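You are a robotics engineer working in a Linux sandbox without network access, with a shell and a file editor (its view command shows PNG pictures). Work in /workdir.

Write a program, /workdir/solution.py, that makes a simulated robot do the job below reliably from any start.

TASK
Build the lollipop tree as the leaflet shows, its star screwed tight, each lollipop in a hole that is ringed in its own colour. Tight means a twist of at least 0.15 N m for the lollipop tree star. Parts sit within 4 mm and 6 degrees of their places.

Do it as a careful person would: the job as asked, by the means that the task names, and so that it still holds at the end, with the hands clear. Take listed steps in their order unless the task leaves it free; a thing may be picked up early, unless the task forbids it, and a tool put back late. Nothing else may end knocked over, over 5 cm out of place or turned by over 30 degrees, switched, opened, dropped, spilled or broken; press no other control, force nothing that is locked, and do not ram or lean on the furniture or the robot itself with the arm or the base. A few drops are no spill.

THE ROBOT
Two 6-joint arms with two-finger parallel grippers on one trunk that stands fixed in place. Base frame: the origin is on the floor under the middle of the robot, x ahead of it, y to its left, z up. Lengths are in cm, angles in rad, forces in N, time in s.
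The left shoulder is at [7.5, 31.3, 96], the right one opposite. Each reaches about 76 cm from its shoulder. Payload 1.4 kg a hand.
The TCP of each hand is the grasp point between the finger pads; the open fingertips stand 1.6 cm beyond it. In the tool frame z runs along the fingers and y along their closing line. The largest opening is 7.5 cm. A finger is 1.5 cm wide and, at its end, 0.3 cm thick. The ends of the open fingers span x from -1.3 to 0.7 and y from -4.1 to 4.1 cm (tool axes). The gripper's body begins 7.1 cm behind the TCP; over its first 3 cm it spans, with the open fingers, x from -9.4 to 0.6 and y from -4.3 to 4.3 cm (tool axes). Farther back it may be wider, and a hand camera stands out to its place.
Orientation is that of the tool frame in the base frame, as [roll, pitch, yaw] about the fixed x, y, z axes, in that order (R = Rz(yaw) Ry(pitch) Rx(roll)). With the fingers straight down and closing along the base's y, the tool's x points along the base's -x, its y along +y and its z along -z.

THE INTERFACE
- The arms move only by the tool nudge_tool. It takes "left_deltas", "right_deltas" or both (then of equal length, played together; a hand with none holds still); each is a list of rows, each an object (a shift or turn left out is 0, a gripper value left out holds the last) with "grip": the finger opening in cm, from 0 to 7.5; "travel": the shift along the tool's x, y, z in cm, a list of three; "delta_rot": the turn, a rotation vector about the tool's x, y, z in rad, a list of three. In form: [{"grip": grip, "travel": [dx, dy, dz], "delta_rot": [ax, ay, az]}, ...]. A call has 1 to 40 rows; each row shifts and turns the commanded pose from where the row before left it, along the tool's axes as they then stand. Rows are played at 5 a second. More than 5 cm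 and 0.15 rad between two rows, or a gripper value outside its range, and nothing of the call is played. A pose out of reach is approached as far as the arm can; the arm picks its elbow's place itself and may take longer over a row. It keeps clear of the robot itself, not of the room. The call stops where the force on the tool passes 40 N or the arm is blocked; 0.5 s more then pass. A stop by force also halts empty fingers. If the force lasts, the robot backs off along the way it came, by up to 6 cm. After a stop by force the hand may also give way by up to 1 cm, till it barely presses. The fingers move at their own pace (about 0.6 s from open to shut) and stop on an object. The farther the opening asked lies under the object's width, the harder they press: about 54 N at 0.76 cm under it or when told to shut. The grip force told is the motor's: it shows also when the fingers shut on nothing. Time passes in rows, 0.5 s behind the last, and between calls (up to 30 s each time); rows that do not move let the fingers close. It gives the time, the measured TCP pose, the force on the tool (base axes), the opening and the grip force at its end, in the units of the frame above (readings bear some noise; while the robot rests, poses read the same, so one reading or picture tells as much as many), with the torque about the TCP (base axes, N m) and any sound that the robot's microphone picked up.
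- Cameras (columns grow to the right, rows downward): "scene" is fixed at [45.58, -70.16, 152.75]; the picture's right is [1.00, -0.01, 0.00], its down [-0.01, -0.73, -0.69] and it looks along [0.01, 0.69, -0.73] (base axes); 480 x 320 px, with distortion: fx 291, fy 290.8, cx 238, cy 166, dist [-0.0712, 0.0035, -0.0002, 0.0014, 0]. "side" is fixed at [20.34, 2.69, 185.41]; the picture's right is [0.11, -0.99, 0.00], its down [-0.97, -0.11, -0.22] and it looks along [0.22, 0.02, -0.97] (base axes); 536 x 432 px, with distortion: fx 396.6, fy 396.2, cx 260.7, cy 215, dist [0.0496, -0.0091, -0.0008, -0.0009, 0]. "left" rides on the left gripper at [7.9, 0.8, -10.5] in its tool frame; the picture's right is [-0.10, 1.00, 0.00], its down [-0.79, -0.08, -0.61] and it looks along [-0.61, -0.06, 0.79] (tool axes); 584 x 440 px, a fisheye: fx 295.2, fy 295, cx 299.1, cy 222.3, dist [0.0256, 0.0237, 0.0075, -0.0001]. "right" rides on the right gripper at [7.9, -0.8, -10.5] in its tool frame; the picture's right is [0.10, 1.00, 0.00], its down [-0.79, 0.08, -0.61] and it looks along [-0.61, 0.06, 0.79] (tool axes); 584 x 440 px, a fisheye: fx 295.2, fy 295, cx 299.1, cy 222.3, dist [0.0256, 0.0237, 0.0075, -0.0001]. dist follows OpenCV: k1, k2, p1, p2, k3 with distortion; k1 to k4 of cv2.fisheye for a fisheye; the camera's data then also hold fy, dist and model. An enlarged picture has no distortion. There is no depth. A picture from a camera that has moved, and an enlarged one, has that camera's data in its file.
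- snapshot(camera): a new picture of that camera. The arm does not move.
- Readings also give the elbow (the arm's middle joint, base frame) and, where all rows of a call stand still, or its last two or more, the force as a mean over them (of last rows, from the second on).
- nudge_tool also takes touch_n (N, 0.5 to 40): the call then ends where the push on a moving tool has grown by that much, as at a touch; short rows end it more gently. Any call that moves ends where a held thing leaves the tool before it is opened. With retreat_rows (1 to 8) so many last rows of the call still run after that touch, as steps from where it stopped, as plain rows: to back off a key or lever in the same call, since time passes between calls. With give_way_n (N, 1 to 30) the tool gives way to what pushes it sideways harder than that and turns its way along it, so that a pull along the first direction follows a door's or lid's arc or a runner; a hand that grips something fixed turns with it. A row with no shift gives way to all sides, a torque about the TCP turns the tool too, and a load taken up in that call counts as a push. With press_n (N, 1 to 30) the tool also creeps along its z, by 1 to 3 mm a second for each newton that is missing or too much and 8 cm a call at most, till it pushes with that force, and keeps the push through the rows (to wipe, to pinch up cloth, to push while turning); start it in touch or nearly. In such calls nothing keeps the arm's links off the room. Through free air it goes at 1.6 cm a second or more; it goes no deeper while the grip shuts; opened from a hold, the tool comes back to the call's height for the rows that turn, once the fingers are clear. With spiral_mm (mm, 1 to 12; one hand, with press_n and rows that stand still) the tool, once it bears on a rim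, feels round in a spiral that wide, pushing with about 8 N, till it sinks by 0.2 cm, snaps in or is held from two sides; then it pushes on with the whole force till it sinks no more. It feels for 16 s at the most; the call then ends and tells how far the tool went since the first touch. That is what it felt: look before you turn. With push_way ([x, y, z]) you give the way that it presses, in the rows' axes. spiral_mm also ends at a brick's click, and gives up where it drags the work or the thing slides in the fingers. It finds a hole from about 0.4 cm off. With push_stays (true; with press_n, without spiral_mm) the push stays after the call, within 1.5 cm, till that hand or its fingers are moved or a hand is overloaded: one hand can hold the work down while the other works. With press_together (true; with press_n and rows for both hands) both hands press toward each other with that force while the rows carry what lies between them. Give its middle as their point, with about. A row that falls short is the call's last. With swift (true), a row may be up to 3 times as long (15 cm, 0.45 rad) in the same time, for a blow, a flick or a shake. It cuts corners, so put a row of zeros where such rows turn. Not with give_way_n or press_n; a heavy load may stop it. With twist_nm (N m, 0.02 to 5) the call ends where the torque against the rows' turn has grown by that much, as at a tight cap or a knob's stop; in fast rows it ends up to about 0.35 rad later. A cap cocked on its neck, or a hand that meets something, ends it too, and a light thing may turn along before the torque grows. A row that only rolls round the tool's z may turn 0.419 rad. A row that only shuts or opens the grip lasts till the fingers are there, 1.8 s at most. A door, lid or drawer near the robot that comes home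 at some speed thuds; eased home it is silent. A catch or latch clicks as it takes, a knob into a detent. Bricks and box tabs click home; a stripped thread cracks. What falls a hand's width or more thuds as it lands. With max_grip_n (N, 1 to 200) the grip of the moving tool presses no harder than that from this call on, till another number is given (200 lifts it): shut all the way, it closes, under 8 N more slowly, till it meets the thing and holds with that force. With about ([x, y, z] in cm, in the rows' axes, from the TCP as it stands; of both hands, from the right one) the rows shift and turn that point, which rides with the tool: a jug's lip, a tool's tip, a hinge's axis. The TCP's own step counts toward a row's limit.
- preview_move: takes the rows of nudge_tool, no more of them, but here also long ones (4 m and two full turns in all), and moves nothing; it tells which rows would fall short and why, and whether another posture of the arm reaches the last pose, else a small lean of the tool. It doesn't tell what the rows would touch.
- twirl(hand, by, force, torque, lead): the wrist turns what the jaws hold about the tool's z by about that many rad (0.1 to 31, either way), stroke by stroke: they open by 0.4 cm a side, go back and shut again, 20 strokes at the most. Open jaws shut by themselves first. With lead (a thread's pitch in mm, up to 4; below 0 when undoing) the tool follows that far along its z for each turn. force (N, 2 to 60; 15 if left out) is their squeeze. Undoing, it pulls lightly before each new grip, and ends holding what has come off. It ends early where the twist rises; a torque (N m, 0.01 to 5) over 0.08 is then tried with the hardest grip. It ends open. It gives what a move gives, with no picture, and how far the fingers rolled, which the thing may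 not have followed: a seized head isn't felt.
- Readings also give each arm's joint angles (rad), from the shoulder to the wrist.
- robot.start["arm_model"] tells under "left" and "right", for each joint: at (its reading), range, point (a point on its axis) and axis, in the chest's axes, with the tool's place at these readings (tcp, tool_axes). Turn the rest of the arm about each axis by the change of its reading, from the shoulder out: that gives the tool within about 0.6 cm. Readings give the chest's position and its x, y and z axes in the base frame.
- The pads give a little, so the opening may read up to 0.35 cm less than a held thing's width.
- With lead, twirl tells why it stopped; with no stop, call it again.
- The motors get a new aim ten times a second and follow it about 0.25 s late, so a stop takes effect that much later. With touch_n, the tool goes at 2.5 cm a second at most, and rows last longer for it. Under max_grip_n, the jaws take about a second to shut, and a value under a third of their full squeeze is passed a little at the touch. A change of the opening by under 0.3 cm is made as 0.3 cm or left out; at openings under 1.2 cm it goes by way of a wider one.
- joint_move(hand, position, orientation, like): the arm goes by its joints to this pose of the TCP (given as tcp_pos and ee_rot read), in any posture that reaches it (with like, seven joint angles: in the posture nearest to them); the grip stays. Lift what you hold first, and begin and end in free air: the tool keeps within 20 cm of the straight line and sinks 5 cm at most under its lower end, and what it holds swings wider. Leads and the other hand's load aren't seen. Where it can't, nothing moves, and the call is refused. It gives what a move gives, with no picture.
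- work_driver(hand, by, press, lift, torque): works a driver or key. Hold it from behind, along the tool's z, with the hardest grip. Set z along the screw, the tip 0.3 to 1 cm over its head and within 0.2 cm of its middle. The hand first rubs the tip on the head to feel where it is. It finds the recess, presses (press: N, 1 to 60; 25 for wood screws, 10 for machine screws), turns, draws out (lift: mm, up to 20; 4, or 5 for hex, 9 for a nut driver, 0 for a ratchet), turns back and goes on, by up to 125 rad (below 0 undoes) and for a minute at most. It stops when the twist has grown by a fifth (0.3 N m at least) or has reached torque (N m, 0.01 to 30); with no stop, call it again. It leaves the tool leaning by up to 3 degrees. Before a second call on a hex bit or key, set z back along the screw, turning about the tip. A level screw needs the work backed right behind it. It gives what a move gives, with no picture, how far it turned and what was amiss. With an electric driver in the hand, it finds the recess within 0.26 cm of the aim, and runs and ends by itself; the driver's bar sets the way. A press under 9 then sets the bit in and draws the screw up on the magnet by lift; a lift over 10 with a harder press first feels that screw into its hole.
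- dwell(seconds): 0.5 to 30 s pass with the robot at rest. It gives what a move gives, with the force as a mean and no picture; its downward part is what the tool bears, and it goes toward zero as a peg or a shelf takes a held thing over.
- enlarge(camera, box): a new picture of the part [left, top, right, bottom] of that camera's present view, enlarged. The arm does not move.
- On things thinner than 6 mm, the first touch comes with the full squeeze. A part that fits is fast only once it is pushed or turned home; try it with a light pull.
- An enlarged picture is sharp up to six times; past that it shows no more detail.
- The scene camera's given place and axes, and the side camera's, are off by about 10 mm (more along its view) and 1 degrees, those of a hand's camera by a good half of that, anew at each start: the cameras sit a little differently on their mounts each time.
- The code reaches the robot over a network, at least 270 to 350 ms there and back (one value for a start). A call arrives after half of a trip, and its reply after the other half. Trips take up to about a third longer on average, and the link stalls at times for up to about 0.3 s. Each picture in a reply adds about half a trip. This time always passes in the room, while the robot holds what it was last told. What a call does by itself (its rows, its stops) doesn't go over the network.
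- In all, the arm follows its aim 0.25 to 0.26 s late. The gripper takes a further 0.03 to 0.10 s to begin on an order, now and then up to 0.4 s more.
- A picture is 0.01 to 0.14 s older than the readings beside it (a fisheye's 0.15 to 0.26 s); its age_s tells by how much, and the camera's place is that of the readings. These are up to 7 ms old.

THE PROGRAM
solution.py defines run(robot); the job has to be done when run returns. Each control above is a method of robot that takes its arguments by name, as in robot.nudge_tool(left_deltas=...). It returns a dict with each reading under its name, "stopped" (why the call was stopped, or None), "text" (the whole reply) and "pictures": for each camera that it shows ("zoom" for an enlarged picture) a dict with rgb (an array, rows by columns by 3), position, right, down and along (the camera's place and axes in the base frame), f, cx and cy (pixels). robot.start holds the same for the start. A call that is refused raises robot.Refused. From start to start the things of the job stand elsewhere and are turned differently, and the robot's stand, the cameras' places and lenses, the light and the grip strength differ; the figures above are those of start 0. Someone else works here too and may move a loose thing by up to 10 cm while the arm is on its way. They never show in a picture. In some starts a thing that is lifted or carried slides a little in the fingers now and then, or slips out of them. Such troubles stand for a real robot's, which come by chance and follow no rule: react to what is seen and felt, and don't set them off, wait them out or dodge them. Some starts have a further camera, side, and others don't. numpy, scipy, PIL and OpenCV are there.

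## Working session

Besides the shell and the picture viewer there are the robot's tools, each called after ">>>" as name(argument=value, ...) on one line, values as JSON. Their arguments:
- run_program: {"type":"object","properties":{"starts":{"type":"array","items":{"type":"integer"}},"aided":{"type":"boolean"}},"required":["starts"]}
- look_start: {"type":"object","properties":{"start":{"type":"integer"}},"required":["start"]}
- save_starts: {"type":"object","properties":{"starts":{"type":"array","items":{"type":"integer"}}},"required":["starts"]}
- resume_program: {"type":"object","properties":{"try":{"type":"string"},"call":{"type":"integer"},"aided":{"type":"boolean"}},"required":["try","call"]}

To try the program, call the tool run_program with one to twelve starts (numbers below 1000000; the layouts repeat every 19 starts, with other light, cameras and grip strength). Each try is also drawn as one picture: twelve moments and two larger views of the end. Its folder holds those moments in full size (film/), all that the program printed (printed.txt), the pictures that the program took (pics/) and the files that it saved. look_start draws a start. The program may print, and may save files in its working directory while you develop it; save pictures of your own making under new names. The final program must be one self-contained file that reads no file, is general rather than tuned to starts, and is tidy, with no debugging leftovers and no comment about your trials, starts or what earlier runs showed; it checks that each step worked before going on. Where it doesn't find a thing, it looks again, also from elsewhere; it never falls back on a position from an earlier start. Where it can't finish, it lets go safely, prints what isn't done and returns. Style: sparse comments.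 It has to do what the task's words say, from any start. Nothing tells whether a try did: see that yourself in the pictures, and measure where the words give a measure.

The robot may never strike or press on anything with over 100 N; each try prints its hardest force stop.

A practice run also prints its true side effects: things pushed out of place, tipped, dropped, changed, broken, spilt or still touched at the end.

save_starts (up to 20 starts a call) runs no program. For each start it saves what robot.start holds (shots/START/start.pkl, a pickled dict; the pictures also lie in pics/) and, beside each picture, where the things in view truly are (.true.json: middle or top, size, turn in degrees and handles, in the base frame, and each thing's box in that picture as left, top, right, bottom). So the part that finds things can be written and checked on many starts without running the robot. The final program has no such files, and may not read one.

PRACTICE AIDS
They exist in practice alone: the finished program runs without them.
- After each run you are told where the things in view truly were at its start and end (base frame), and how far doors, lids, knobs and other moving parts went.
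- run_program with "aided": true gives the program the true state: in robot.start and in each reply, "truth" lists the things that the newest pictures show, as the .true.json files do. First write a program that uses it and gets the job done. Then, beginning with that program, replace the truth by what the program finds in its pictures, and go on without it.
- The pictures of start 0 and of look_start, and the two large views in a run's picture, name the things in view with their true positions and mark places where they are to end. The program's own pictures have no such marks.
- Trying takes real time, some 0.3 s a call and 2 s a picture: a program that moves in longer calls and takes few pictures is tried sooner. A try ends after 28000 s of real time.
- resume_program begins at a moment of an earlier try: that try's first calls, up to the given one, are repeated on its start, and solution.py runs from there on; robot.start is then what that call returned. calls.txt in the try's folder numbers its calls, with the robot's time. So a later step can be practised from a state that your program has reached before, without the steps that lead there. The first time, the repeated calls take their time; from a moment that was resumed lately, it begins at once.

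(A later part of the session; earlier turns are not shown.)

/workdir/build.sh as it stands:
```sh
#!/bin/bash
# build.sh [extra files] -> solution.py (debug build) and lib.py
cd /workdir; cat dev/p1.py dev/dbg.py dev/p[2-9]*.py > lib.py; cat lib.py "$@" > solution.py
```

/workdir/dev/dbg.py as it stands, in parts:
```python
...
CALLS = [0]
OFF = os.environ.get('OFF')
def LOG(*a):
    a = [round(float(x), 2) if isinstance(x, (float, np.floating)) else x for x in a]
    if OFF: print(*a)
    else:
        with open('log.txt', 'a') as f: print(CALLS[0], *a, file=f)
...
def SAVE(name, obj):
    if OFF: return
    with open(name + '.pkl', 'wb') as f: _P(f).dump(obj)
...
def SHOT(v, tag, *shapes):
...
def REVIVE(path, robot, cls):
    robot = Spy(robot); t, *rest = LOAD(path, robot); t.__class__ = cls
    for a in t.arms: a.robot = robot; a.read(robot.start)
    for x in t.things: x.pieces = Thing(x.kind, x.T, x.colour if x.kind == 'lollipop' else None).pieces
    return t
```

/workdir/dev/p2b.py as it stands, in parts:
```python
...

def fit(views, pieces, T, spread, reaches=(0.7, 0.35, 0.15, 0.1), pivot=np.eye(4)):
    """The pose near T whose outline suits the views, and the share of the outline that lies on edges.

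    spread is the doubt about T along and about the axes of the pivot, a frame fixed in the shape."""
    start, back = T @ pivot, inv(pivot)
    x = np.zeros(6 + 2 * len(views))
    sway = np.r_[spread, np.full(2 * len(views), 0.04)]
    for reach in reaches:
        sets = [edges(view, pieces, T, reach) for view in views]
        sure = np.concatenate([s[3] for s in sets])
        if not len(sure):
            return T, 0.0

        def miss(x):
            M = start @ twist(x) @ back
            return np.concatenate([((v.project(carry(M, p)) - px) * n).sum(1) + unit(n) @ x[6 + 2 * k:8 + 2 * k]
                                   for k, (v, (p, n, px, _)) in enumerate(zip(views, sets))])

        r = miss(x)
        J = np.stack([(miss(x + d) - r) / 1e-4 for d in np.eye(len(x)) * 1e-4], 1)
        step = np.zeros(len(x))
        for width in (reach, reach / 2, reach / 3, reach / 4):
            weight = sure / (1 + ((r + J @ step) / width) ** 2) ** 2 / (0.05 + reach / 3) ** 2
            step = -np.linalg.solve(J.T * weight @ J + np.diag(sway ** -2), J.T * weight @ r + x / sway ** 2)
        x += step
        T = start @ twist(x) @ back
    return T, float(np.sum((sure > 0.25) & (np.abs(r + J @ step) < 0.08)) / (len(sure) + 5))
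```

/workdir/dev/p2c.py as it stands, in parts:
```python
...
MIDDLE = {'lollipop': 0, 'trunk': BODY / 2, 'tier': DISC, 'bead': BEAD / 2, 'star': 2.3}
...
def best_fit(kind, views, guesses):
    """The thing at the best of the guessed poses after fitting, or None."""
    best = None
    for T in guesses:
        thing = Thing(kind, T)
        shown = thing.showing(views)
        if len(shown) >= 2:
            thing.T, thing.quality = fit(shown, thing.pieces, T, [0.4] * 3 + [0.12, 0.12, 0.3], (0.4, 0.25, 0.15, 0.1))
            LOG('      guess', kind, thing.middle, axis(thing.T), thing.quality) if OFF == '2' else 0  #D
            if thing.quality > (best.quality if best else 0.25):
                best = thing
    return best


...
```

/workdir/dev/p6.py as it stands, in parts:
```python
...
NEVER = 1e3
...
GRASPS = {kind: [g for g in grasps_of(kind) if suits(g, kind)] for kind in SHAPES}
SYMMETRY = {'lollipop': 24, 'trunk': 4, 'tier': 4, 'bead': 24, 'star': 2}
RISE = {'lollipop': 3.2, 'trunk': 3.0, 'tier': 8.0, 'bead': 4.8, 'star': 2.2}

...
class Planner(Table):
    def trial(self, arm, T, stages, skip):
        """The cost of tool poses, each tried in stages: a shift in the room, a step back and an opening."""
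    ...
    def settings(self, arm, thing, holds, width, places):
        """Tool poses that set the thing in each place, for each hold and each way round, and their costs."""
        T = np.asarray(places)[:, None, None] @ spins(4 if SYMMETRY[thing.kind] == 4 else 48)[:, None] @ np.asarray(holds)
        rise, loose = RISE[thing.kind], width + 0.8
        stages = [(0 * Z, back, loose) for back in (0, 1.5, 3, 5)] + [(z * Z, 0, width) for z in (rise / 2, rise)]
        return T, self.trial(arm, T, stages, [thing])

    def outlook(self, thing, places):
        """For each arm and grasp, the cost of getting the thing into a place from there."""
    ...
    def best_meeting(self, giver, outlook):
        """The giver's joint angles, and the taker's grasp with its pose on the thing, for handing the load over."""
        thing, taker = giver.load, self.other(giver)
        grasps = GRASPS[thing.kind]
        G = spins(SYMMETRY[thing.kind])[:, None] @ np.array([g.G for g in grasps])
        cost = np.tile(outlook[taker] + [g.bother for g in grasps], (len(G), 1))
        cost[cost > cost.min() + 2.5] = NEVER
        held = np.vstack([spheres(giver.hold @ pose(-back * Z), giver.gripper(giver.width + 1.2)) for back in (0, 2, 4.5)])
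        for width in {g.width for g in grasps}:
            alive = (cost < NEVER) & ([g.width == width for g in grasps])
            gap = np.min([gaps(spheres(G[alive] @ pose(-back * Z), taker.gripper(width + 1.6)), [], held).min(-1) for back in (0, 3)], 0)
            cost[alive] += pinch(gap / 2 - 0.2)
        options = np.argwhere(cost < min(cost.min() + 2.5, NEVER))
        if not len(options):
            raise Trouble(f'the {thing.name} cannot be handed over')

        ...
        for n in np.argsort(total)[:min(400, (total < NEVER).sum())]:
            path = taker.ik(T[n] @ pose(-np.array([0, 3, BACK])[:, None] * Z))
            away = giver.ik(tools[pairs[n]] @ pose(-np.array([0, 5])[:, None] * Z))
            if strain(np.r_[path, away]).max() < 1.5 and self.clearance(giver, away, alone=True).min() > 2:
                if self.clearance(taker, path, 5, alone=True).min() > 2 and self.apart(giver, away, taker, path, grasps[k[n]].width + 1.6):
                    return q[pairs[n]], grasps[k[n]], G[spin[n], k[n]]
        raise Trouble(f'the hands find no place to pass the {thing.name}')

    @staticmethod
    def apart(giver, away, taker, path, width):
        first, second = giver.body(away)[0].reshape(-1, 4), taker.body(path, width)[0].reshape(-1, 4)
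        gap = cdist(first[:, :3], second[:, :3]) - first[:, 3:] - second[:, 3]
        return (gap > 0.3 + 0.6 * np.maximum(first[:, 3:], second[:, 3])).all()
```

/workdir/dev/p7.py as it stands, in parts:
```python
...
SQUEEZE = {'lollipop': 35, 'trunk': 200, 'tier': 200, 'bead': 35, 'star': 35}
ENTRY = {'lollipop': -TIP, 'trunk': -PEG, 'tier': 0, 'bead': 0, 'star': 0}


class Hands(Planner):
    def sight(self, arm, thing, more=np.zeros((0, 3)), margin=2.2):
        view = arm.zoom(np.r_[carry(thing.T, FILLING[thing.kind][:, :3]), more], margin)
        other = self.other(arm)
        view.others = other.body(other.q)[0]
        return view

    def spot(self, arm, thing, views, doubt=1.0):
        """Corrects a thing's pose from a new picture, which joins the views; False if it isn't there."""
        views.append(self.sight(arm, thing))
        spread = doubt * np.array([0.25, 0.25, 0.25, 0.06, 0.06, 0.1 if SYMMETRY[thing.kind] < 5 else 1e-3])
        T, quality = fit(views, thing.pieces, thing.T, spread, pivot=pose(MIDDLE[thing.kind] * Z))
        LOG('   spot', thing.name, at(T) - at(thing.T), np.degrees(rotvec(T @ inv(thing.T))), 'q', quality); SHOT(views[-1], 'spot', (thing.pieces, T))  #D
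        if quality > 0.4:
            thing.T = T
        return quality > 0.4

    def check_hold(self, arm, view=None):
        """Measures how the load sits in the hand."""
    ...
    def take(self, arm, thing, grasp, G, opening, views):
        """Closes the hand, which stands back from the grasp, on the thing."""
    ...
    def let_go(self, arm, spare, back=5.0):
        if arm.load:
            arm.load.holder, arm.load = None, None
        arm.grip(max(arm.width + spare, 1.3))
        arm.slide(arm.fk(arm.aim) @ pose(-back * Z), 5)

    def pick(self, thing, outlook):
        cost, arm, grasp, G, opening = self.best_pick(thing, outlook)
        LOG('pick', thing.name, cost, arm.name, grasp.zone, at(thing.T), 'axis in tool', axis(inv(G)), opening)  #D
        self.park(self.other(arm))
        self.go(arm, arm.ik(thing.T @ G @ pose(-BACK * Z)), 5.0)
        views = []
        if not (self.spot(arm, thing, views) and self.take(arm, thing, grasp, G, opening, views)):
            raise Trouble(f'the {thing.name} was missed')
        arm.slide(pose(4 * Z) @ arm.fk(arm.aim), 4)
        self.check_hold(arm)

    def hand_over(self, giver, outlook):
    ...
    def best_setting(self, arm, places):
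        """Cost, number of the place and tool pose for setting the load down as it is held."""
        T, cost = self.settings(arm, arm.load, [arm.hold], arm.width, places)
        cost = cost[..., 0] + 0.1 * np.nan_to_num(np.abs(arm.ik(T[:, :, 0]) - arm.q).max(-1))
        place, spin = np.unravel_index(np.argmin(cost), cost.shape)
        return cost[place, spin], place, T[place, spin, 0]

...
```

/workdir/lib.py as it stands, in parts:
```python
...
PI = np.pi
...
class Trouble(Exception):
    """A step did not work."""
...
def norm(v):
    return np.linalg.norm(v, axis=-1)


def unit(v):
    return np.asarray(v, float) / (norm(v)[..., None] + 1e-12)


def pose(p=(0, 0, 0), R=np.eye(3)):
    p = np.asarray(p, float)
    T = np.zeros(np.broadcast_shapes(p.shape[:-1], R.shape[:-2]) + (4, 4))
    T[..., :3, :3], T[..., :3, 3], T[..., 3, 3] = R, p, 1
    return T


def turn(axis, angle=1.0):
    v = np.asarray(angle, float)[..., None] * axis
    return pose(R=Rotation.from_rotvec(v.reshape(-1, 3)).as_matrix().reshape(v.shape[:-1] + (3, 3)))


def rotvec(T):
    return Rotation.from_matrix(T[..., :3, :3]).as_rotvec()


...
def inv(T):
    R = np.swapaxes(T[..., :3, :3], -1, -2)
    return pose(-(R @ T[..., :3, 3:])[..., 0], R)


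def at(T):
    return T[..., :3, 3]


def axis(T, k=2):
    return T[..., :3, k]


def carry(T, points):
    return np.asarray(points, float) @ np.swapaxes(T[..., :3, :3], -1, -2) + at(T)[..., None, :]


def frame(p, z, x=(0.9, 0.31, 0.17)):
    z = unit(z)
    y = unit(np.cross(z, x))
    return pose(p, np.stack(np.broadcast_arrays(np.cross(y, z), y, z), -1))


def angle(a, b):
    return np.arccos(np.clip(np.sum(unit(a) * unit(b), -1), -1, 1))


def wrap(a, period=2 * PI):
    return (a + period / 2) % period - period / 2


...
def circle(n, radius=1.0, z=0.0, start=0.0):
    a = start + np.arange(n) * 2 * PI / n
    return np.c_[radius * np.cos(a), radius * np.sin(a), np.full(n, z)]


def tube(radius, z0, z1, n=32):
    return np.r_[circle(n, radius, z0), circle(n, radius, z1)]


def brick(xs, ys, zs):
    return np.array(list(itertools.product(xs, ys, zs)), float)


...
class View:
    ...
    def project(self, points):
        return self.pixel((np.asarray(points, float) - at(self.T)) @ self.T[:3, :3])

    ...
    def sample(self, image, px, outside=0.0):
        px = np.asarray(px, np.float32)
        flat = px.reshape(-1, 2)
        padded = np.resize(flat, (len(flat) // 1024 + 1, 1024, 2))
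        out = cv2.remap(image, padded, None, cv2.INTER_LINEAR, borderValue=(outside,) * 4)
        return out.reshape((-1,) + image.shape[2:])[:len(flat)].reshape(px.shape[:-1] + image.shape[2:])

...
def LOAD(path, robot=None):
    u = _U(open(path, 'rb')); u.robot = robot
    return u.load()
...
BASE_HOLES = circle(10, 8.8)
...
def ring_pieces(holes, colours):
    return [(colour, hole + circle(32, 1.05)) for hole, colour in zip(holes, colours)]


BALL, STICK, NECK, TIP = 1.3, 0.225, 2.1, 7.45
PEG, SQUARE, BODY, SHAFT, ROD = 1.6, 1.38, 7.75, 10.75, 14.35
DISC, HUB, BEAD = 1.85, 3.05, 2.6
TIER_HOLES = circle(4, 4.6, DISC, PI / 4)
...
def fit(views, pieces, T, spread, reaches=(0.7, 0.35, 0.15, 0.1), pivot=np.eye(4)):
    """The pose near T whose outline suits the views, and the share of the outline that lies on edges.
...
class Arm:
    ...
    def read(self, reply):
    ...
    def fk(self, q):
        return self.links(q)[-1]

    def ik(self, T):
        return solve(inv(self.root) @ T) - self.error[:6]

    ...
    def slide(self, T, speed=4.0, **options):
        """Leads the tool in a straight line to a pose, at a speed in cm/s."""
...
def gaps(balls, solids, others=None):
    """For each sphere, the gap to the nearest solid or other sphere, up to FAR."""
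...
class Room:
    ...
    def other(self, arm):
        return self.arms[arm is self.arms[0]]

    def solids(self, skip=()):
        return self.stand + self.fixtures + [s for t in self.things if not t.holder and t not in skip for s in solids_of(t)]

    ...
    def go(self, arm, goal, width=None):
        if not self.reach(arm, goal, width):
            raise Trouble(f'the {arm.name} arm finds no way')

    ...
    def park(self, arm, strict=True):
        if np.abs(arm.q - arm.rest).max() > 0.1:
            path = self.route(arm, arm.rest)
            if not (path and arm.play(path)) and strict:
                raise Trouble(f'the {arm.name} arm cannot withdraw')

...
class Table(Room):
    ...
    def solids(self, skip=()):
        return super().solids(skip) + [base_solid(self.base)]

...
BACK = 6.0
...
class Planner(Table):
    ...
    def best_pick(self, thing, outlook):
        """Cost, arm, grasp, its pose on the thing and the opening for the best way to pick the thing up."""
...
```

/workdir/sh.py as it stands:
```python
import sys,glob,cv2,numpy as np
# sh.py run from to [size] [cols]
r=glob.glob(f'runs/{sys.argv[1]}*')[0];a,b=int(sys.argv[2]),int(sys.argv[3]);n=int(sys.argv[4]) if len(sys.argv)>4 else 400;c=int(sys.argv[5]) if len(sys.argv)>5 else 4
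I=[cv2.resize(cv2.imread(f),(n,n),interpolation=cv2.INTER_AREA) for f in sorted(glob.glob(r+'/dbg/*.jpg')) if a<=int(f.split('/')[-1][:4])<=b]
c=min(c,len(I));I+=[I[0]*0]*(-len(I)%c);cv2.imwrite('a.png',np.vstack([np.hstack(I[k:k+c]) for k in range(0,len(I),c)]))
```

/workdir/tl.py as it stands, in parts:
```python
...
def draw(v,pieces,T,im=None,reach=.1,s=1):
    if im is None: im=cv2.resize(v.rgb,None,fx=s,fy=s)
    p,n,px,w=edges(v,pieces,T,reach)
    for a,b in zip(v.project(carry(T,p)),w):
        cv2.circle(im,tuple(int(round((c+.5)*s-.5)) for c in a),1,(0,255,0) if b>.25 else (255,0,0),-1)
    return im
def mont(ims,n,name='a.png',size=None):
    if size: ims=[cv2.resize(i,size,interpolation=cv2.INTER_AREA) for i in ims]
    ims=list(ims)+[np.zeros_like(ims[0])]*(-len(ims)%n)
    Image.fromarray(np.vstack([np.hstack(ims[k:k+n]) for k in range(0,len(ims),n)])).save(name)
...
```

View /workdir/a.png

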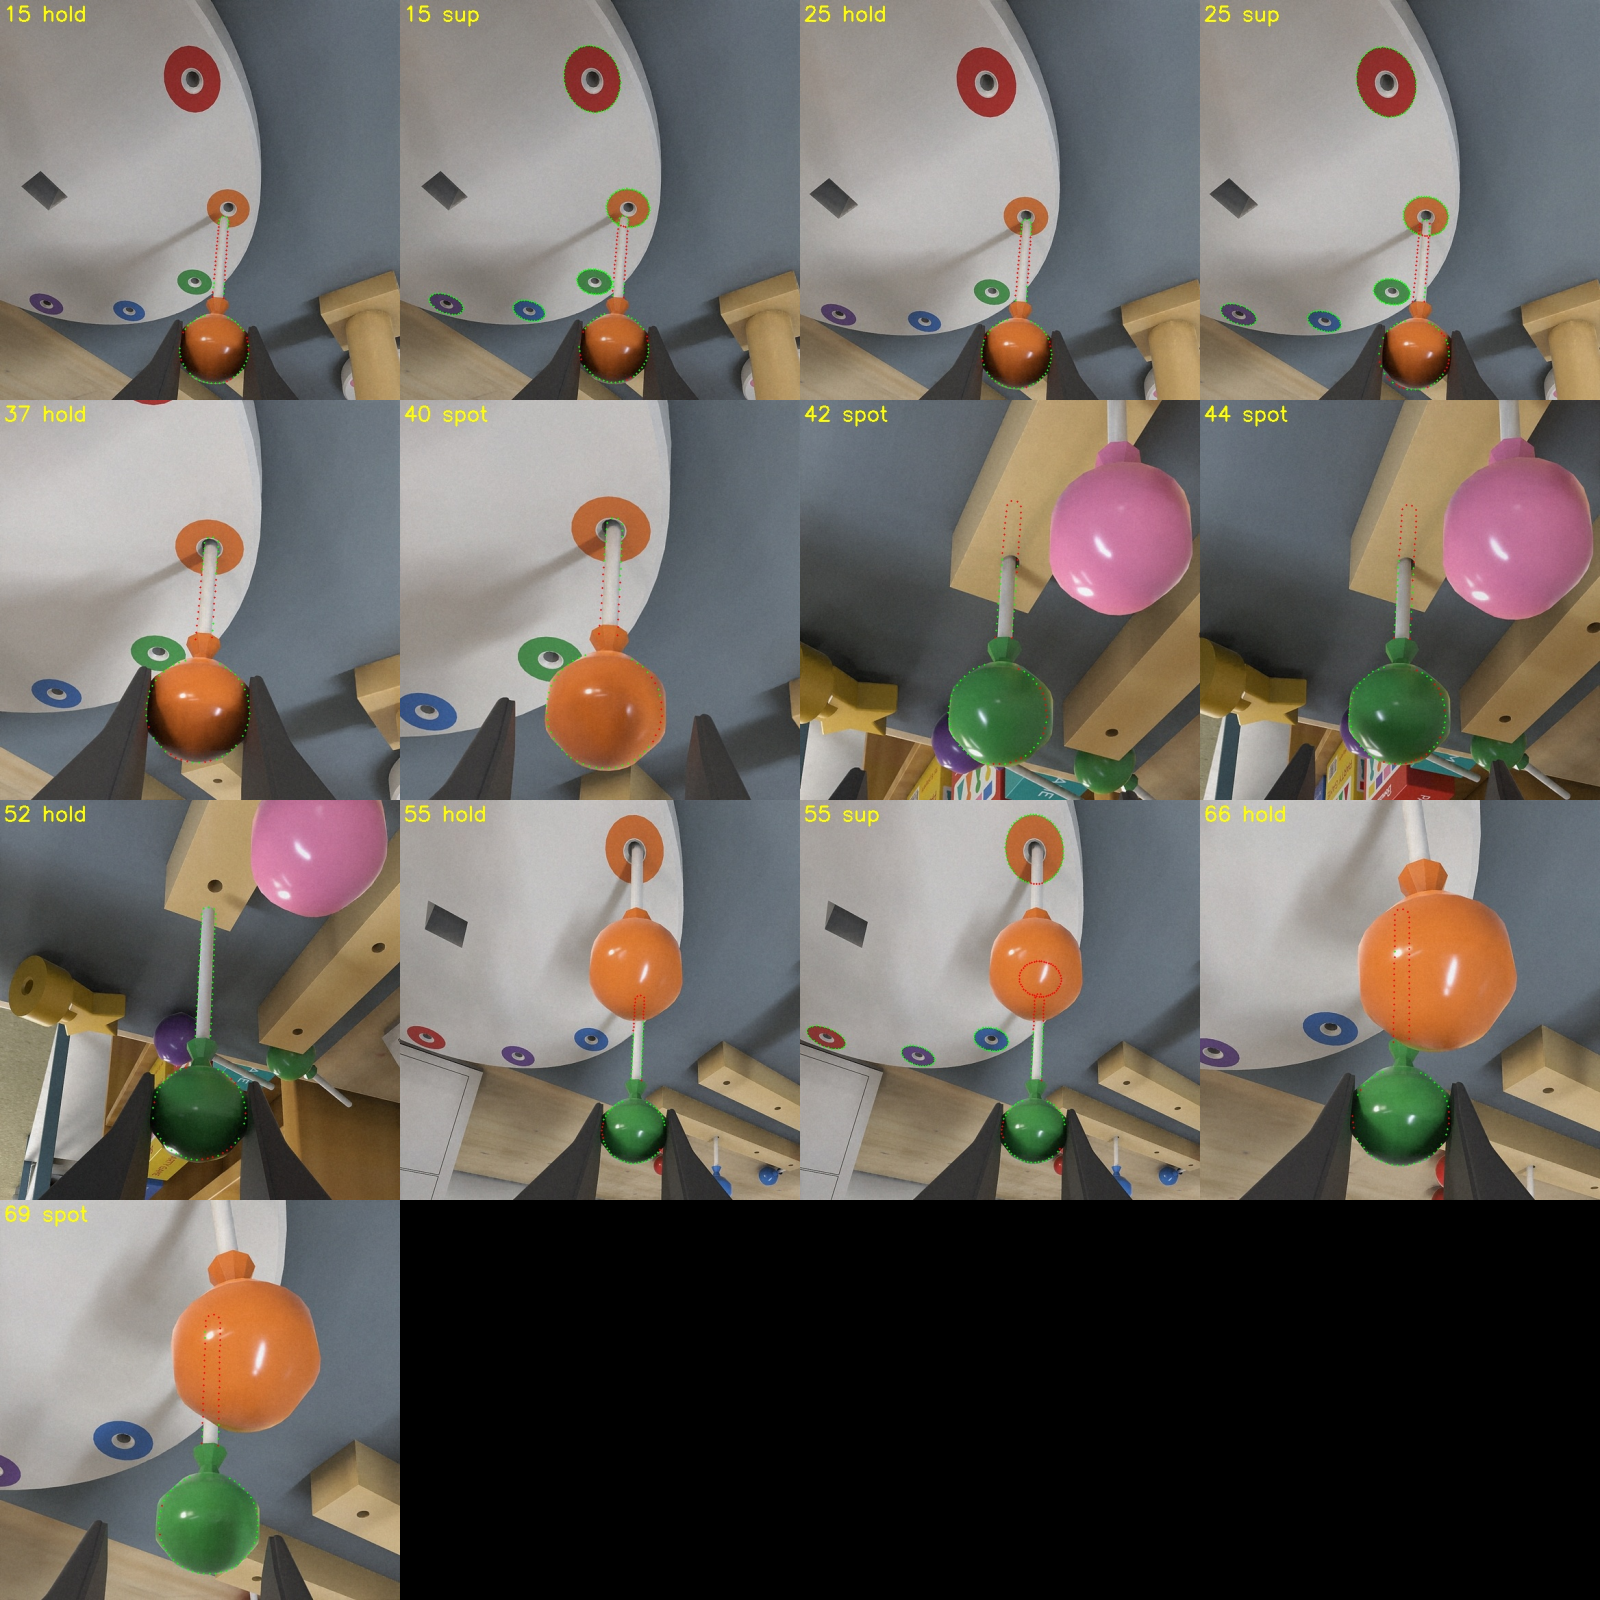

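```bash
cd /workdir; export OMP_NUM_THREADS=1 OPENBLAS_NUM_THREADS=1
cat > t1.py <<'E'
exec(open('tl.py').read())
ims=[]
for f in ['0072_spot','0074_spot','0079_hold','0044_spot']:
    v,((pieces,T),)=LOAD(f'runs/019_start4/dbg/{f}.pkl')
    d=at(T)-at(v.T);E=frame(at(T),d,axis(T));g=np.linspace(-2.4,2.4,480)
    im=v.sample(v.rgb,v.project(carry(E,np.stack([*np.meshgrid(g,g),np.zeros((480,480))],-1))))
    im=(255*(im/255.)**.7).astype(np.uint8)
    cv2.circle(im,(240,240),130,(0,255,255),1);print(np.degrees(angle(d,axis(T))),norm(d));ims.append(im)
mont(ims,4)
E
python t1.py
```

```text
45.94830813130589 19.61351188568044
39.60752287919782 16.110555473726087
35.55174542821627 13.997195027428905
122.4942563277456 16.43815434773467
```

View /workdir/a.png

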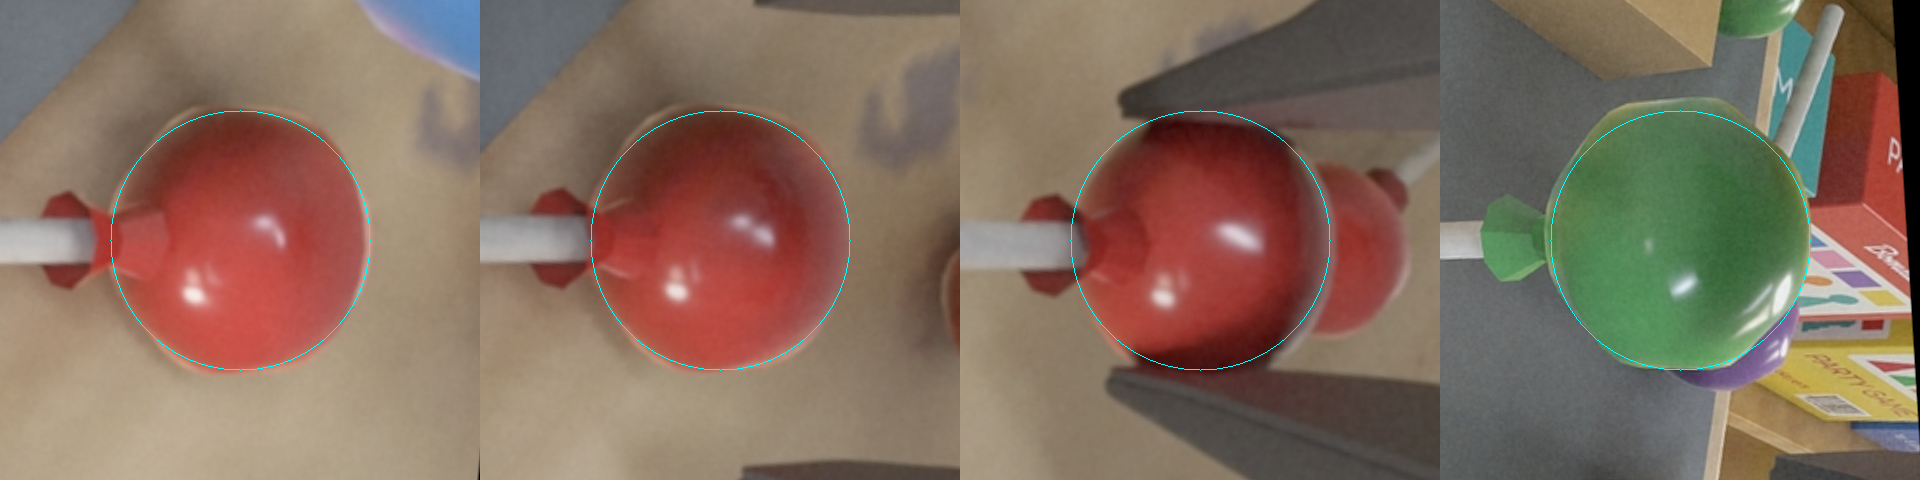

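```bash
cd /workdir; export OMP_NUM_THREADS=1 OPENBLAS_NUM_THREADS=1; python - <<'E'
s=open('dev/p6.py').read()
s=s.replace("""        cost[cost > cost.min() + 2.5] = NEVER
""","""        cost[(cost > np.min(np.where(other, cost, NEVER)) + 3) | ~other] = NEVER
""")
s=s.replace("""        cost = np.tile(outlook[taker]""","""        other = np.array([g.zone != giver.grasp.zone or thing.kind == 'bead' for g in grasps])
        cost = np.tile(outlook[taker]""")
s=s.replace("""        return T, self.trial(arm, T, stages, [thing])
""","""        cost = self.trial(arm, T, stages, [thing])
        alive = cost < NEVER
        entry = carry(T @ inv(np.asarray(holds)), [(ENTRY[thing.kind] + SUNK[thing.kind] + 0.9) * Z])[alive]
        line = entry + (at(T[alive] @ arm.eye)[:, None] + Z - entry) * np.linspace(0.15, 0.9, 12)[:, None]
        cost[alive] += 3 * np.clip(1 - gaps(np.pad(line, ((0, 0), (0, 0), (0, 1))), self.solids([thing])).min(-1) / 0.7, 0, 1)
        return T, cost
""")
s=s.replace("""RISE = {'lollipop': 3.2,""","""ENTRY = {'lollipop': -TIP, 'trunk': -PEG, 'tier': 0, 'bead': 0, 'star': 0}
SUNK = {'lollipop': 1.5, 'trunk': PEG, 'tier': SHAFT - BODY, 'bead': ROD - BODY - HUB, 'star': 0}
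RISE = {'lollipop': 3.0,""")
open('dev/p6.py','w').write(s)
s=open('dev/p7.py').read()
s=s.replace("ENTRY = {'lollipop': -TIP, 'trunk': -PEG, 'tier': 0, 'bead': 0, 'star': 0}\n","")
s=s[:s.index("    @staticmethod\n    def squared")]
open('dev/p7.py','w').write(s)
E
cat > dev/p8.py <<'E'


# ---------------------------------------------------------------- joining

class Joint:
    """Leads an arm's load to a mouth: a hole's rim or a peg's top, with z up."""

    def __init__(self, arm, mouth):
        self.arm, self.thing = arm, arm.load
        self.entry = pose(ENTRY[self.thing.kind] * Z)
        self.bias = at(arm.fk(arm.aim)) - at(arm.T)
        self.face(mouth)

    def face(self, mouth):
        M = inv(mouth) @ self.thing.T
        yaw = np.arctan2(M[1, 0] - M[0, 1], M[0, 0] + M[1, 1])
        self.mouth = mouth @ turn(Z, yaw - wrap(yaw, PI / 2) * (SYMMETRY[self.thing.kind] == 4))

    @property
    def tip(self):
        return at(inv(self.mouth) @ self.thing.T @ self.entry)

    def tool(self, point, tilt=0 * Z):
        return self.mouth @ pose(point) @ turn(tilt) @ inv(self.entry) @ self.arm.hold

    def move(self, point, tilt=0 * Z, speed=2.5, **options):
        self.arm.slide(pose(self.bias) @ self.tool(point, tilt), speed, **options)
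        LOG('      to', np.array(point), 'tip', self.tip, 'tilt', np.degrees(rotvec(inv(self.mouth) @ self.thing.T)), 'F', self.arm.force)  #D
        return self.tip

    def correct(self, miss, share):
        self.bias = self.bias - share * self.mouth[:3, :3] @ miss

    def hover(self, point, tilt=0 * Z, within=0.12, tries=3):
        for _ in range(tries):
            miss = self.move(point, tilt) - point
            if norm(miss[:2]) < within and abs(miss[2]) < 0.25:
                break
            self.correct(miss, 0.6)

    def drop_in(self, offset):
        """Tries to slip the load's tip in by lowering it straight."""
        for _ in range(3):
            self.hover(offset + 0.4 * Z, tries=2)
            tip = self.move(offset - 0.8 * Z, speed=1.5)
            if tip[2] < -0.4:
                return True
            self.correct((tip - offset) * [1, 1, 0], 0.5)
        return False

    def corner_in(self, corner, offset):
        """Dips one corner of a square joint in, slides it home along the diagonal and straightens up."""
        tilt = np.cross(Z, unit(corner)) * (0.18 if self.thing.kind == 'trunk' else -0.15)
        self.hover(offset - 0.25 * corner + 0.6 * Z, tilt)
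        self.move(offset - 0.25 * corner - 0.5 * Z, tilt, 1.5)
        self.move(offset + 0.45 * corner - 0.7 * Z, tilt, 1.2)
        self.move(offset + 0.1 * corner - 1.2 * Z, speed=1.5)
        return self.tip[2] < -0.55


class Fitter(Hands):
    def marks(self, upper):
        """What can be seen of the tree's base or of its upper part, in the base's frame."""
        if not upper:
            return ring_pieces(BASE_HOLES, self.ring_colours)
        return ring_pieces(TIER_HOLES + BODY * Z, ['pink'] * 4) + [('steel', tube(0.3, ROD - 0.9, ROD, 12))]

    def locate(self, view, upper, mouth):
        spread = [0.25, 0.25, 0.12, 0.025, 0.025, 0.05] if upper else [0.25, 0.25, 0.12, 0.008, 0.008, 0.015]
        tree, quality = fit([view], self.marks(upper), self.base, spread, pivot=pose(mouth * [1, 1, 0]))
        LOG('   tree', carry(tree, [mouth])[0] - carry(self.base, [mouth])[0], np.degrees(rotvec(tree @ inv(self.base))), 'q', quality); SHOT(view, 'tree', (self.marks(upper), tree), (view.arm.load.pieces, view.arm.load.T))  #D
        return tree

    def line_up(self, joint, mouth, height):
        """Hovers over a mouth, given in the base's frame, and measures both the load and the tree."""
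        arm, upper = joint.arm, mouth[2] > 0 and joint.thing.kind != 'tier'
        joint.move(height * Z, speed=4)
        near = np.array([p.mean(0) for _, p in self.marks(upper)])
        view = self.sight(arm, joint.thing, carry(self.base, near[norm((near - mouth)[:, :2]) < 9.5]), 1.5)
        self.check_hold(arm, view)
        joint.face(self.locate(view, upper, mouth) @ pose(mouth))

    def seat(self, arm, mouth, T):
        thing = arm.load
        self.park(self.other(arm))
        self.go(arm, arm.ik(pose(RISE[thing.kind] * Z) @ T))
        joint = Joint(arm, self.base @ pose(mouth))
        lead = (ROD - SHAFT) * (thing.kind == 'tier')
        for attempt in range(4):
            self.line_up(joint, mouth, lead + 0.9)
            offset = 0 * Z
            if SYMMETRY[thing.kind] == 4:
                if lead:
                    joint.hover((lead + 0.5) * Z)
                corners = brick([-1, 1], [-1, 1], [0])
                tilts = [np.cross(Z, unit(c)) * (0.18 if thing.kind == 'trunk' else -0.15) for c in corners]
                cost = self.trial(arm, np.array([joint.tool(0 * Z, t) for t in tilts]), [(0 * Z, 0, arm.width), (Z, 0, arm.width)], [thing])
                LOG('   corners', cost)  #D
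                entered = joint.corner_in(corners[np.argmin(cost)], offset)
            else:
                entered = joint.drop_in(offset)
            if entered:
                joint.move(-(SUNK[thing.kind] + 0.5) * Z)
                thing.placed = True
                self.let_go(arm, 0.8)
                thing.T = joint.mouth @ pose(-(SUNK[thing.kind] + ENTRY[thing.kind]) * Z)
                self.spot(arm, thing, [])
                LOG('   left', joint.tip, axis(thing.T), TRUTH(arm.robot, thing))  #D
                return True
        return False
E
cat >> dev/dbg.py <<'E'
def TRUTH(robot, thing):
    L = [x for x in robot.truth or [] if thing.name.split()[0] in x['name']]
    x = min(L, key=lambda x: norm(at(thing.T) - x['centre'])) if L else None
    return x and (x['centre'], x['tilt'], x['yaw'])
E
cat > dev/e5.py <<'E'
def do(t,x,mouth):
    P=[t.base@pose(mouth-(SUNK[x.kind]+ENTRY[x.kind])*Z)];o=t.outlook(x,P)
    if not x.holder: t.pick(x,o)
    for k in range(3):
        c,_,T=t.best_setting(x.holder,P);LOG('setting',c,o[x.holder].min())
        if c<8 and x.holder.grasp.finish<NEVER:break
        t.hand_over(x.holder,o)
    SAVE(f'at{CALLS[0]}',(t,));a=x.holder
    LOG('seated',t.seat(a,mouth,T),a.robot.clock);SAVE(f'at{CALLS[0]}',(t,))
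def run(robot):
    s=int(os.getcwd().split('start')[-1])
    t=REVIVE(f'/workdir/st/{s}.pkl',robot,Fitter)
    for x,z in zip(t.things,(0,SHAFT,ROD)):
        try: do(t,x,z*Z)
        except Trouble as e: LOG('TROUBLE',e);break
E
./build.sh dev/e5.py
cat > t1.py <<'E'
exec(open('tl.py').read());OFF='2'
t,tr=LOAD('st/4.pkl');t.__class__=Hands
x=[x for x in t.things if x.colour=='red'][0];a=t.arms[0]
P=[t.base@pose(BASE_HOLES[0]+(TIP-1.5)*Z)];o=t.outlook(x,P)
for G,g in [(g.G,g) for g in GRASPS['lollipop'] if g.zone=='ball'][::9]:
    a.load,a.hold,a.grasp,x.holder,a.width=x,G,g,a,g.width;t0=time.time()
    try: q,g2,G2=t.best_meeting(a,o);r=(g2.zone,axis(inv(G2)),at(inv(G2)),at(a.fk(q)))
    except Trouble as e:r=e
    print(g.zone,axis(inv(G)),at(inv(G)),'->',r,round(time.time()-t0,1))
E
python t1.py
```

```text
   meeting 207 7.7 1055 3597 9.31
ball [0.87 0.   0.5 ] [-0.2 -0.   0.5] -> the hands find no place to pass the red lollipop 2.9
   meeting 959 4.7 1073 3790 5.96
ball [ 0.98  0.   -0.17] [-0.2  -0.    0.85] -> ('stick', array([ 1.,  0., -0.]), array([4.9, 0. , 0.6]), array([51.32, 17.07, 88.52])) 1.0
   meeting 1371 4.59 1019 5001 5.86
ball [ 0.5   0.   -0.87] [-0.2 -0.   0.5] -> ('stick', array([ 1.,  0., -0.]), array([ 3.9, -0. ,  0.6]), array([ 39.41, -19.46,  87.48])) 0.6
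   meeting 1523 4.52 973 4761 5.75
ball [-0.17  0.   -0.98] [-0.2  -0.    0.85] -> ('stick', array([ 1.,  0., -0.]), array([ 3.9, -0. ,  0.6]), array([ 43.01, -18.18,  87.28])) 0.6
   meeting 1332 4.61 1029 4046 5.98
ball [-0.87  0.   -0.5 ] [-0.2 -0.   0.5] -> ('stick', array([-0.97,  0.  ,  0.26]), array([-6.29,  0.  ,  2.2 ]), array([ 39.66, -12.44,  83.24])) 0.7
   meeting 1149 4.55 1032 3978 5.85
ball [-0.98  0.    0.17] [-0.2  -0.    0.85] -> ('stick', array([ 1.,  0., -0.]), array([ 5.9, -0. ,  0.6]), array([ 44.66, -19.33,  82.4 ])) 0.8
   meeting 1302 4.68 1026 5220 5.85
ball [ 0.15  0.5  -0.85] [-0.2 -0.   0.9] -> ('stick', array([ 1.,  0., -0.]), array([ 5.9, -0. ,  0.6]), array([41.65, -8.81, 85.59])) 0.6
   meeting 1295 4.69 1011 3682 6.25
ball [-0.15 -0.5  -0.85] [-0.2 -0.   0.9] -> ('stick', array([ 0.97,  0.  , -0.26]), array([ 4.72,  0.  , -0.75]), array([ 41.33, -16.9 ,  84.39])) 0.6
   meeting 1309 4.69 991 5423 6.03
ball [-0.3   0.5  -0.81] [-0.2  0.   0.9] -> ('stick', array([ 1.,  0., -0.]), array([ 4.9, -0. ,  0.6]), array([ 41.04, -19.6 ,  85.62])) 0.6
   meeting 1277 4.72 979 3422 6.1
ball [-0.56 -0.5  -0.66] [-0.2  0.   0.9] -> ('stick', array([ 1.,  0., -0.]), array([ 3.9, -0. ,  0.6]), array([38.1 , 14.23, 83.34])) 0.6
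   meeting 941 4.74 1017 3387 6.01
ball [-0.85 -0.5   0.15] [-0.2   0.    0.85] -> ('stick', array([ 0.97,  0.  , -0.26]), array([ 4.72, -0.  , -0.75]), array([39.32, -9.2 , 86.12])) 0.9
```

>>> resume_program(try="015_start4", call=76, aided=true)

```text
start 4: the program ran to its end; ended at 158 s after 2 calls; force stops 0; side effects: none; picture: runs/020_start4/film.png
truly, at the start (base frame, cm): lollipop tree trunk middle [38.0, 20.0, 83.0], turned -90.0 degrees; lollipop tree upper tier middle [36.7, 30.1, 76.4], turned 99.0 degrees; lollipop tree bead middle [38.0, -16.0, 76.2], turned -90.0 degrees; red ball lollipop middle [70.7, 32.7, 74.9], turned 162.0 degrees; orange ball lollipop middle [56.6, -22.4, 79.3], turned -90.0 degrees; green ball lollipop middle [49.4, -28.6, 79.3], turned -90.0 degrees; blue ball lollipop middle [60.5, 43.4, 75.3], turned 99.0 degrees; purple ball lollipop middle [54.7, -39.7, 76.2], turned -109.0 degrees; red ball lollipop middle [61.2, 24.0, 75.3], turned 131.0 degrees; orange ball lollipop middle [41.6, 43.4, 75.3], turned -160.0 degrees; green ball lollipop middle [60.8, -39.1, 76.2], turned -118.0 degrees; blue ball lollipop middle [56.6, 26.4, 79.3], turned -90.0 degrees; purple ball lollipop middle [47.5, 40.8, 76.2], turned 49.0 degrees; pink ball lollipop middle [49.6, -16.5, 79.3], turned -90.0 degrees; pink ball lollipop middle [53.9, 44.7, 76.2], turned -24.0 degrees; pink ball lollipop middle [56.4, -16.4, 79.3], turned -90.0 degrees
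truly, at the end (base frame, cm): lollipop tree trunk middle [38.0, 20.0, 83.0], turned -90.0 degrees; lollipop tree upper tier middle [36.7, 30.1, 76.4], turned 99.0 degrees; lollipop tree bead middle [38.0, -16.0, 76.2], turned -90.0 degrees; red ball lollipop middle [70.7, 32.7, 74.9], turned 162.0 degrees; orange ball lollipop middle [56.6, -22.4, 79.3], turned -90.0 degrees; green ball lollipop middle [49.4, -28.6, 79.3], turned -90.0 degrees; blue ball lollipop middle [60.5, 43.4, 75.3], turned 99.0 degrees; purple ball lollipop middle [54.7, -39.7, 76.2], turned -109.0 degrees; red ball lollipop middle [61.2, 24.0, 75.3], turned 131.0 degrees; orange ball lollipop middle [41.6, 43.4, 75.3], turned -160.0 degrees; green ball lollipop middle [60.8, -39.1, 76.2], turned -118.0 degrees; blue ball lollipop middle [56.6, 26.4, 79.3], turned -90.0 degrees; purple ball lollipop middle [47.5, 40.8, 76.2], turned 49.0 degrees; pink ball lollipop middle [49.6, -16.5, 79.3], turned -90.0 degrees; pink ball lollipop middle [53.9, 44.7, 76.2], turned -24.0 degrees; pink ball lollipop middle [56.4, -16.4, 79.3], turned -90.0 degrees
```

```bash
cd /workdir; cat runs/020_start4/log.txt
```

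```text
0 pick trunk 0.58 left shaft [39.5  20.85 76.8 ] axis in tool [-0.5   0.   -0.87] 2.98
2    spot trunk [-0.43 -0.22  0.01] [-2.38  3.22  3.36] q 0.4
2 TROUBLE the trunk was missed
```

```bash
cd /workdir; python sh.py 020 0 70 584 4
```

```text
(no output)
```

View /workdir/a.png

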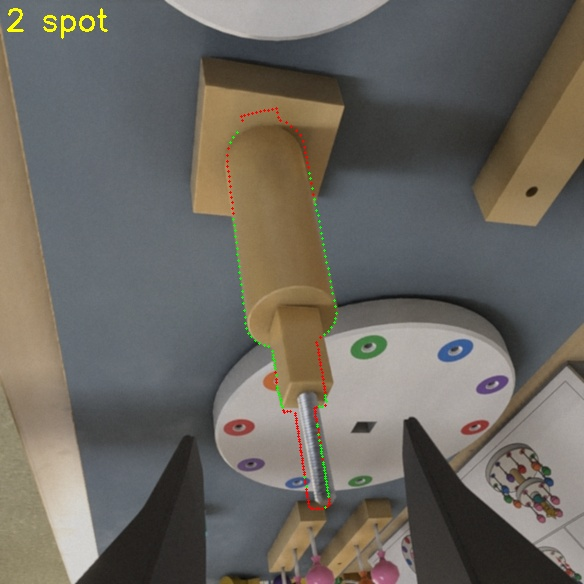

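```bash
cd /workdir; export OMP_NUM_THREADS=1 OPENBLAS_NUM_THREADS=1
cat > t1.py <<'E'
exec(open('tl.py').read())
v,((pieces,T),)=LOAD(f'runs/020_start4/dbg/0002_spot.pkl');t,tr=LOAD('st/4.pkl');T0=t.things[0].T;print(at(T0),axis(T0),np.degrees(rotvec(T0)),t.things[0].quality,np.degrees(rotvec(t.base)),at(t.base))
ims=[]
for yaw in (0,22,45,67):
  for R in [(0.7, 0.35, 0.15, 0.1),(0.7,.6,.45, 0.35,.25, 0.15, 0.1)]:
    T,q=fit([v],pieces,T0@turn(Z,np.radians(yaw)),[.25,.25,.25,.06,.06,.2],R,pivot=pose(3.9*Z))
    print(yaw,at(T),axis(T),np.degrees(rotvec(T))[2].round(),q)
  ims.append(draw(v,pieces,T)[60:540,170:400])
mont(ims,4)
E
python t1.py
```

```text
[39.5  20.85 76.8 ] [-0.07 -0.07  1.  ] [ 3.2  -4.46 17.8 ] 0.4033485540334855 [0.   0.   0.68] [49.69  2.42 77.32]
0 [39.05 20.64 76.79] [-0.   -0.03  1.  ] 11.0 0.4266666666666667
0 [39.   20.42 76.78] [0.01 0.   1.  ] 4.0 0.6940639269406392
22 [38.99 20.49 76.8 ] [0. 0. 1.] 44.0 0.6073059360730594
22 [39.   20.46 76.82] [0. 0. 1.] 44.0 0.6090909090909091
45 [39.03 20.57 76.74] [ 0.   -0.03  1.  ] 64.0 0.4657534246575342
45 [39.   20.42 76.71] [ 0.01 -0.01  1.  ] 50.0 0.5844748858447488
67 [39.03 20.71 76.78] [ 0.   -0.04  1.  ] 85.0 0.45089285714285715
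67 [39.   20.44 76.76] [ 0.01 -0.    1.  ] 93.0 0.6863636363636364
```

View /workdir/a.png

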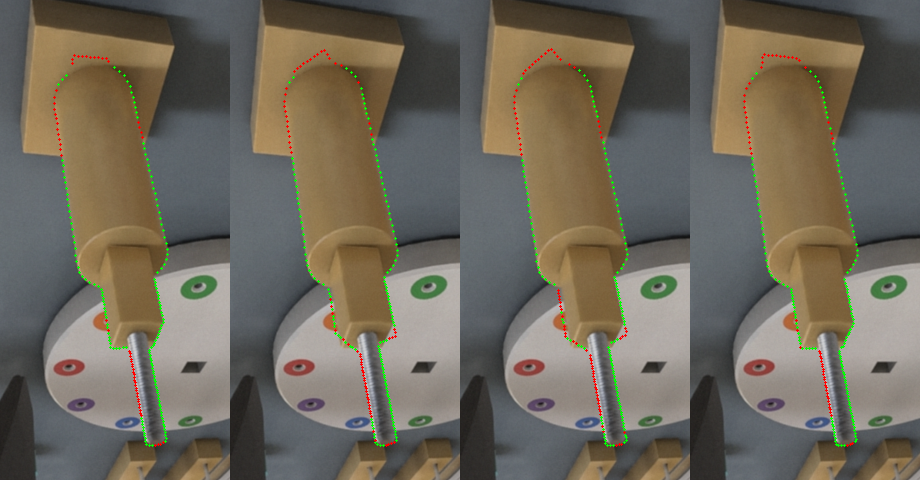

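```bash
cd /workdir; python - <<'E'
s=open('dev/p2b.py').read()
s=s.replace("reaches=(0.7, 0.35, 0.15, 0.1)","reaches=(0.7, 0.6, 0.45, 0.35, 0.25, 0.15, 0.1)")
open('dev/p2b.py','w').write(s)
s=open('dev/p2c.py').read()
s=s.replace("(0.4, 0.25, 0.15, 0.1))","(0.5, 0.4, 0.3, 0.2, 0.15, 0.1))")
open('dev/p2c.py','w').write(s)
s=open('dev/p7.py').read()
s=s.replace("""        T, quality = fit(views, thing.pieces, thing.T, spread, pivot=pose(MIDDLE[thing.kind] * Z))
""","""        rolls = [0, 0.5, -0.5] if thing.kind == 'trunk' and len(views) == 1 else [0]
        T, quality = max((fit(views, thing.pieces, thing.T @ turn(Z, roll), spread, pivot=pose(MIDDLE[thing.kind] * Z)) for roll in rolls),
                         key=lambda result: result[1])
""")
s=s.replace("""        cost, arm, grasp, G, opening = self.best_pick(thing, outlook)
        LOG('pick', thing.name, cost, arm.name, grasp.zone, at(thing.T), 'axis in tool', axis(inv(G)), opening)  #D
        self.park(self.other(arm))
        self.go(arm, arm.ik(thing.T @ G @ pose(-BACK * Z)), 5.0)
        views = []
        if not (self.spot(arm, thing, views) and self.take(arm, thing, grasp, G, opening, views)):
            raise Trouble(f'the {thing.name} was missed')
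""","""        for _ in range(3):
            cost, arm, grasp, G, opening = self.best_pick(thing, outlook)
            LOG('pick', thing.name, cost, arm.name, grasp.zone, at(thing.T), 'axis in tool', axis(inv(G)), opening)  #D
            self.park(self.other(arm))
            planned, views = thing.T @ G, []
            self.go(arm, arm.ik(planned @ pose(-BACK * Z)), 5.0)
            if not self.spot(arm, thing, views):
                raise Trouble(f'the {thing.name} is not where it was')
            change = inv(planned) @ thing.T @ G
            if norm(at(change)) < 0.5 and norm(rotvec(change)) < 0.1:
                break
        if not self.take(arm, thing, grasp, G, opening, views):
            raise Trouble(f'the {thing.name} was missed')
""")
open('dev/p7.py','w').write(s)
E
./build.sh dev/e5.py
```

```text
(no output)
```

>>> resume_program(try="015_start4", call=76, aided=true)

```text
start 4: the program ran to its end; ended at 263 s after 72 calls; force stops 0; side effects: none; picture: runs/021_start4/film.png
truly, at the start (base frame, cm): lollipop tree trunk middle [38.0, 20.0, 83.0], turned -90.0 degrees; lollipop tree upper tier middle [36.7, 30.1, 76.4], turned 99.0 degrees; lollipop tree bead middle [38.0, -16.0, 76.2], turned -90.0 degrees; red ball lollipop middle [70.7, 32.7, 74.9], turned 162.0 degrees; orange ball lollipop middle [56.6, -22.4, 79.3], turned -90.0 degrees; green ball lollipop middle [49.4, -28.6, 79.3], turned -90.0 degrees; blue ball lollipop middle [60.5, 43.4, 75.3], turned 99.0 degrees; purple ball lollipop middle [54.7, -39.7, 76.2], turned -109.0 degrees; red ball lollipop middle [61.2, 24.0, 75.3], turned 131.0 degrees; orange ball lollipop middle [41.6, 43.4, 75.3], turned -160.0 degrees; green ball lollipop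 middle [60.8, -39.1, 76.2], turned -118.0 degrees; blue ball lollipop middle [56.6, 26.4, 79.3], turned -90.0 degrees; purple ball lollipop middle [47.5, 40.8, 76.2], turned 49.0 degrees; pink ball lollipop middle [49.6, -16.5, 79.3], turned -90.0 degrees; pink ball lollipop middle [53.9, 44.7, 76.2], turned -24.0 degrees; pink ball lollipop middle [56.4, -16.4, 79.3], turned -90.0 degrees
truly, at the end (base frame, cm): lollipop tree trunk middle [48.5, 2.0, 83.6], turned -90.0 degrees; lollipop tree upper tier middle [48.5, 2.0, 86.5], turned -180.0 degrees; lollipop tree bead middle [48.6, 2.0, 89.4], turned -88.0 degrees; red ball lollipop middle [70.7, 32.7, 74.9], turned 162.0 degrees; orange ball lollipop middle [56.6, -22.4, 79.3], turned -90.0 degrees; green ball lollipop middle [49.4, -28.6, 79.3], turned -90.0 degrees; blue ball lollipop middle [60.5, 43.4, 75.3], turned 99.0 degrees; purple ball lollipop middle [54.7, -39.7, 76.2], turned -109.0 degrees; red ball lollipop middle [61.2, 24.0, 75.3], turned 131.0 degrees; orange ball lollipop middle [41.6, 43.4, 75.3], turned -160.0 degrees; green ball lollipop middle [60.8, -39.1, 76.2], turned -118.0 degrees; blue ball lollipop middle [56.6, 26.4, 79.3], turned -90.0 degrees; purple ball lollipop middle [47.5, 40.8, 76.2], turned 49.0 degrees; pink ball lollipop middle [49.6, -16.5, 79.3], turned -90.0 degrees; pink ball lollipop middle [53.9, 44.7, 76.2], turned -24.0 degrees; pink ball lollipop middle [56.4, -16.4, 79.3], turned -90.0 degrees
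```

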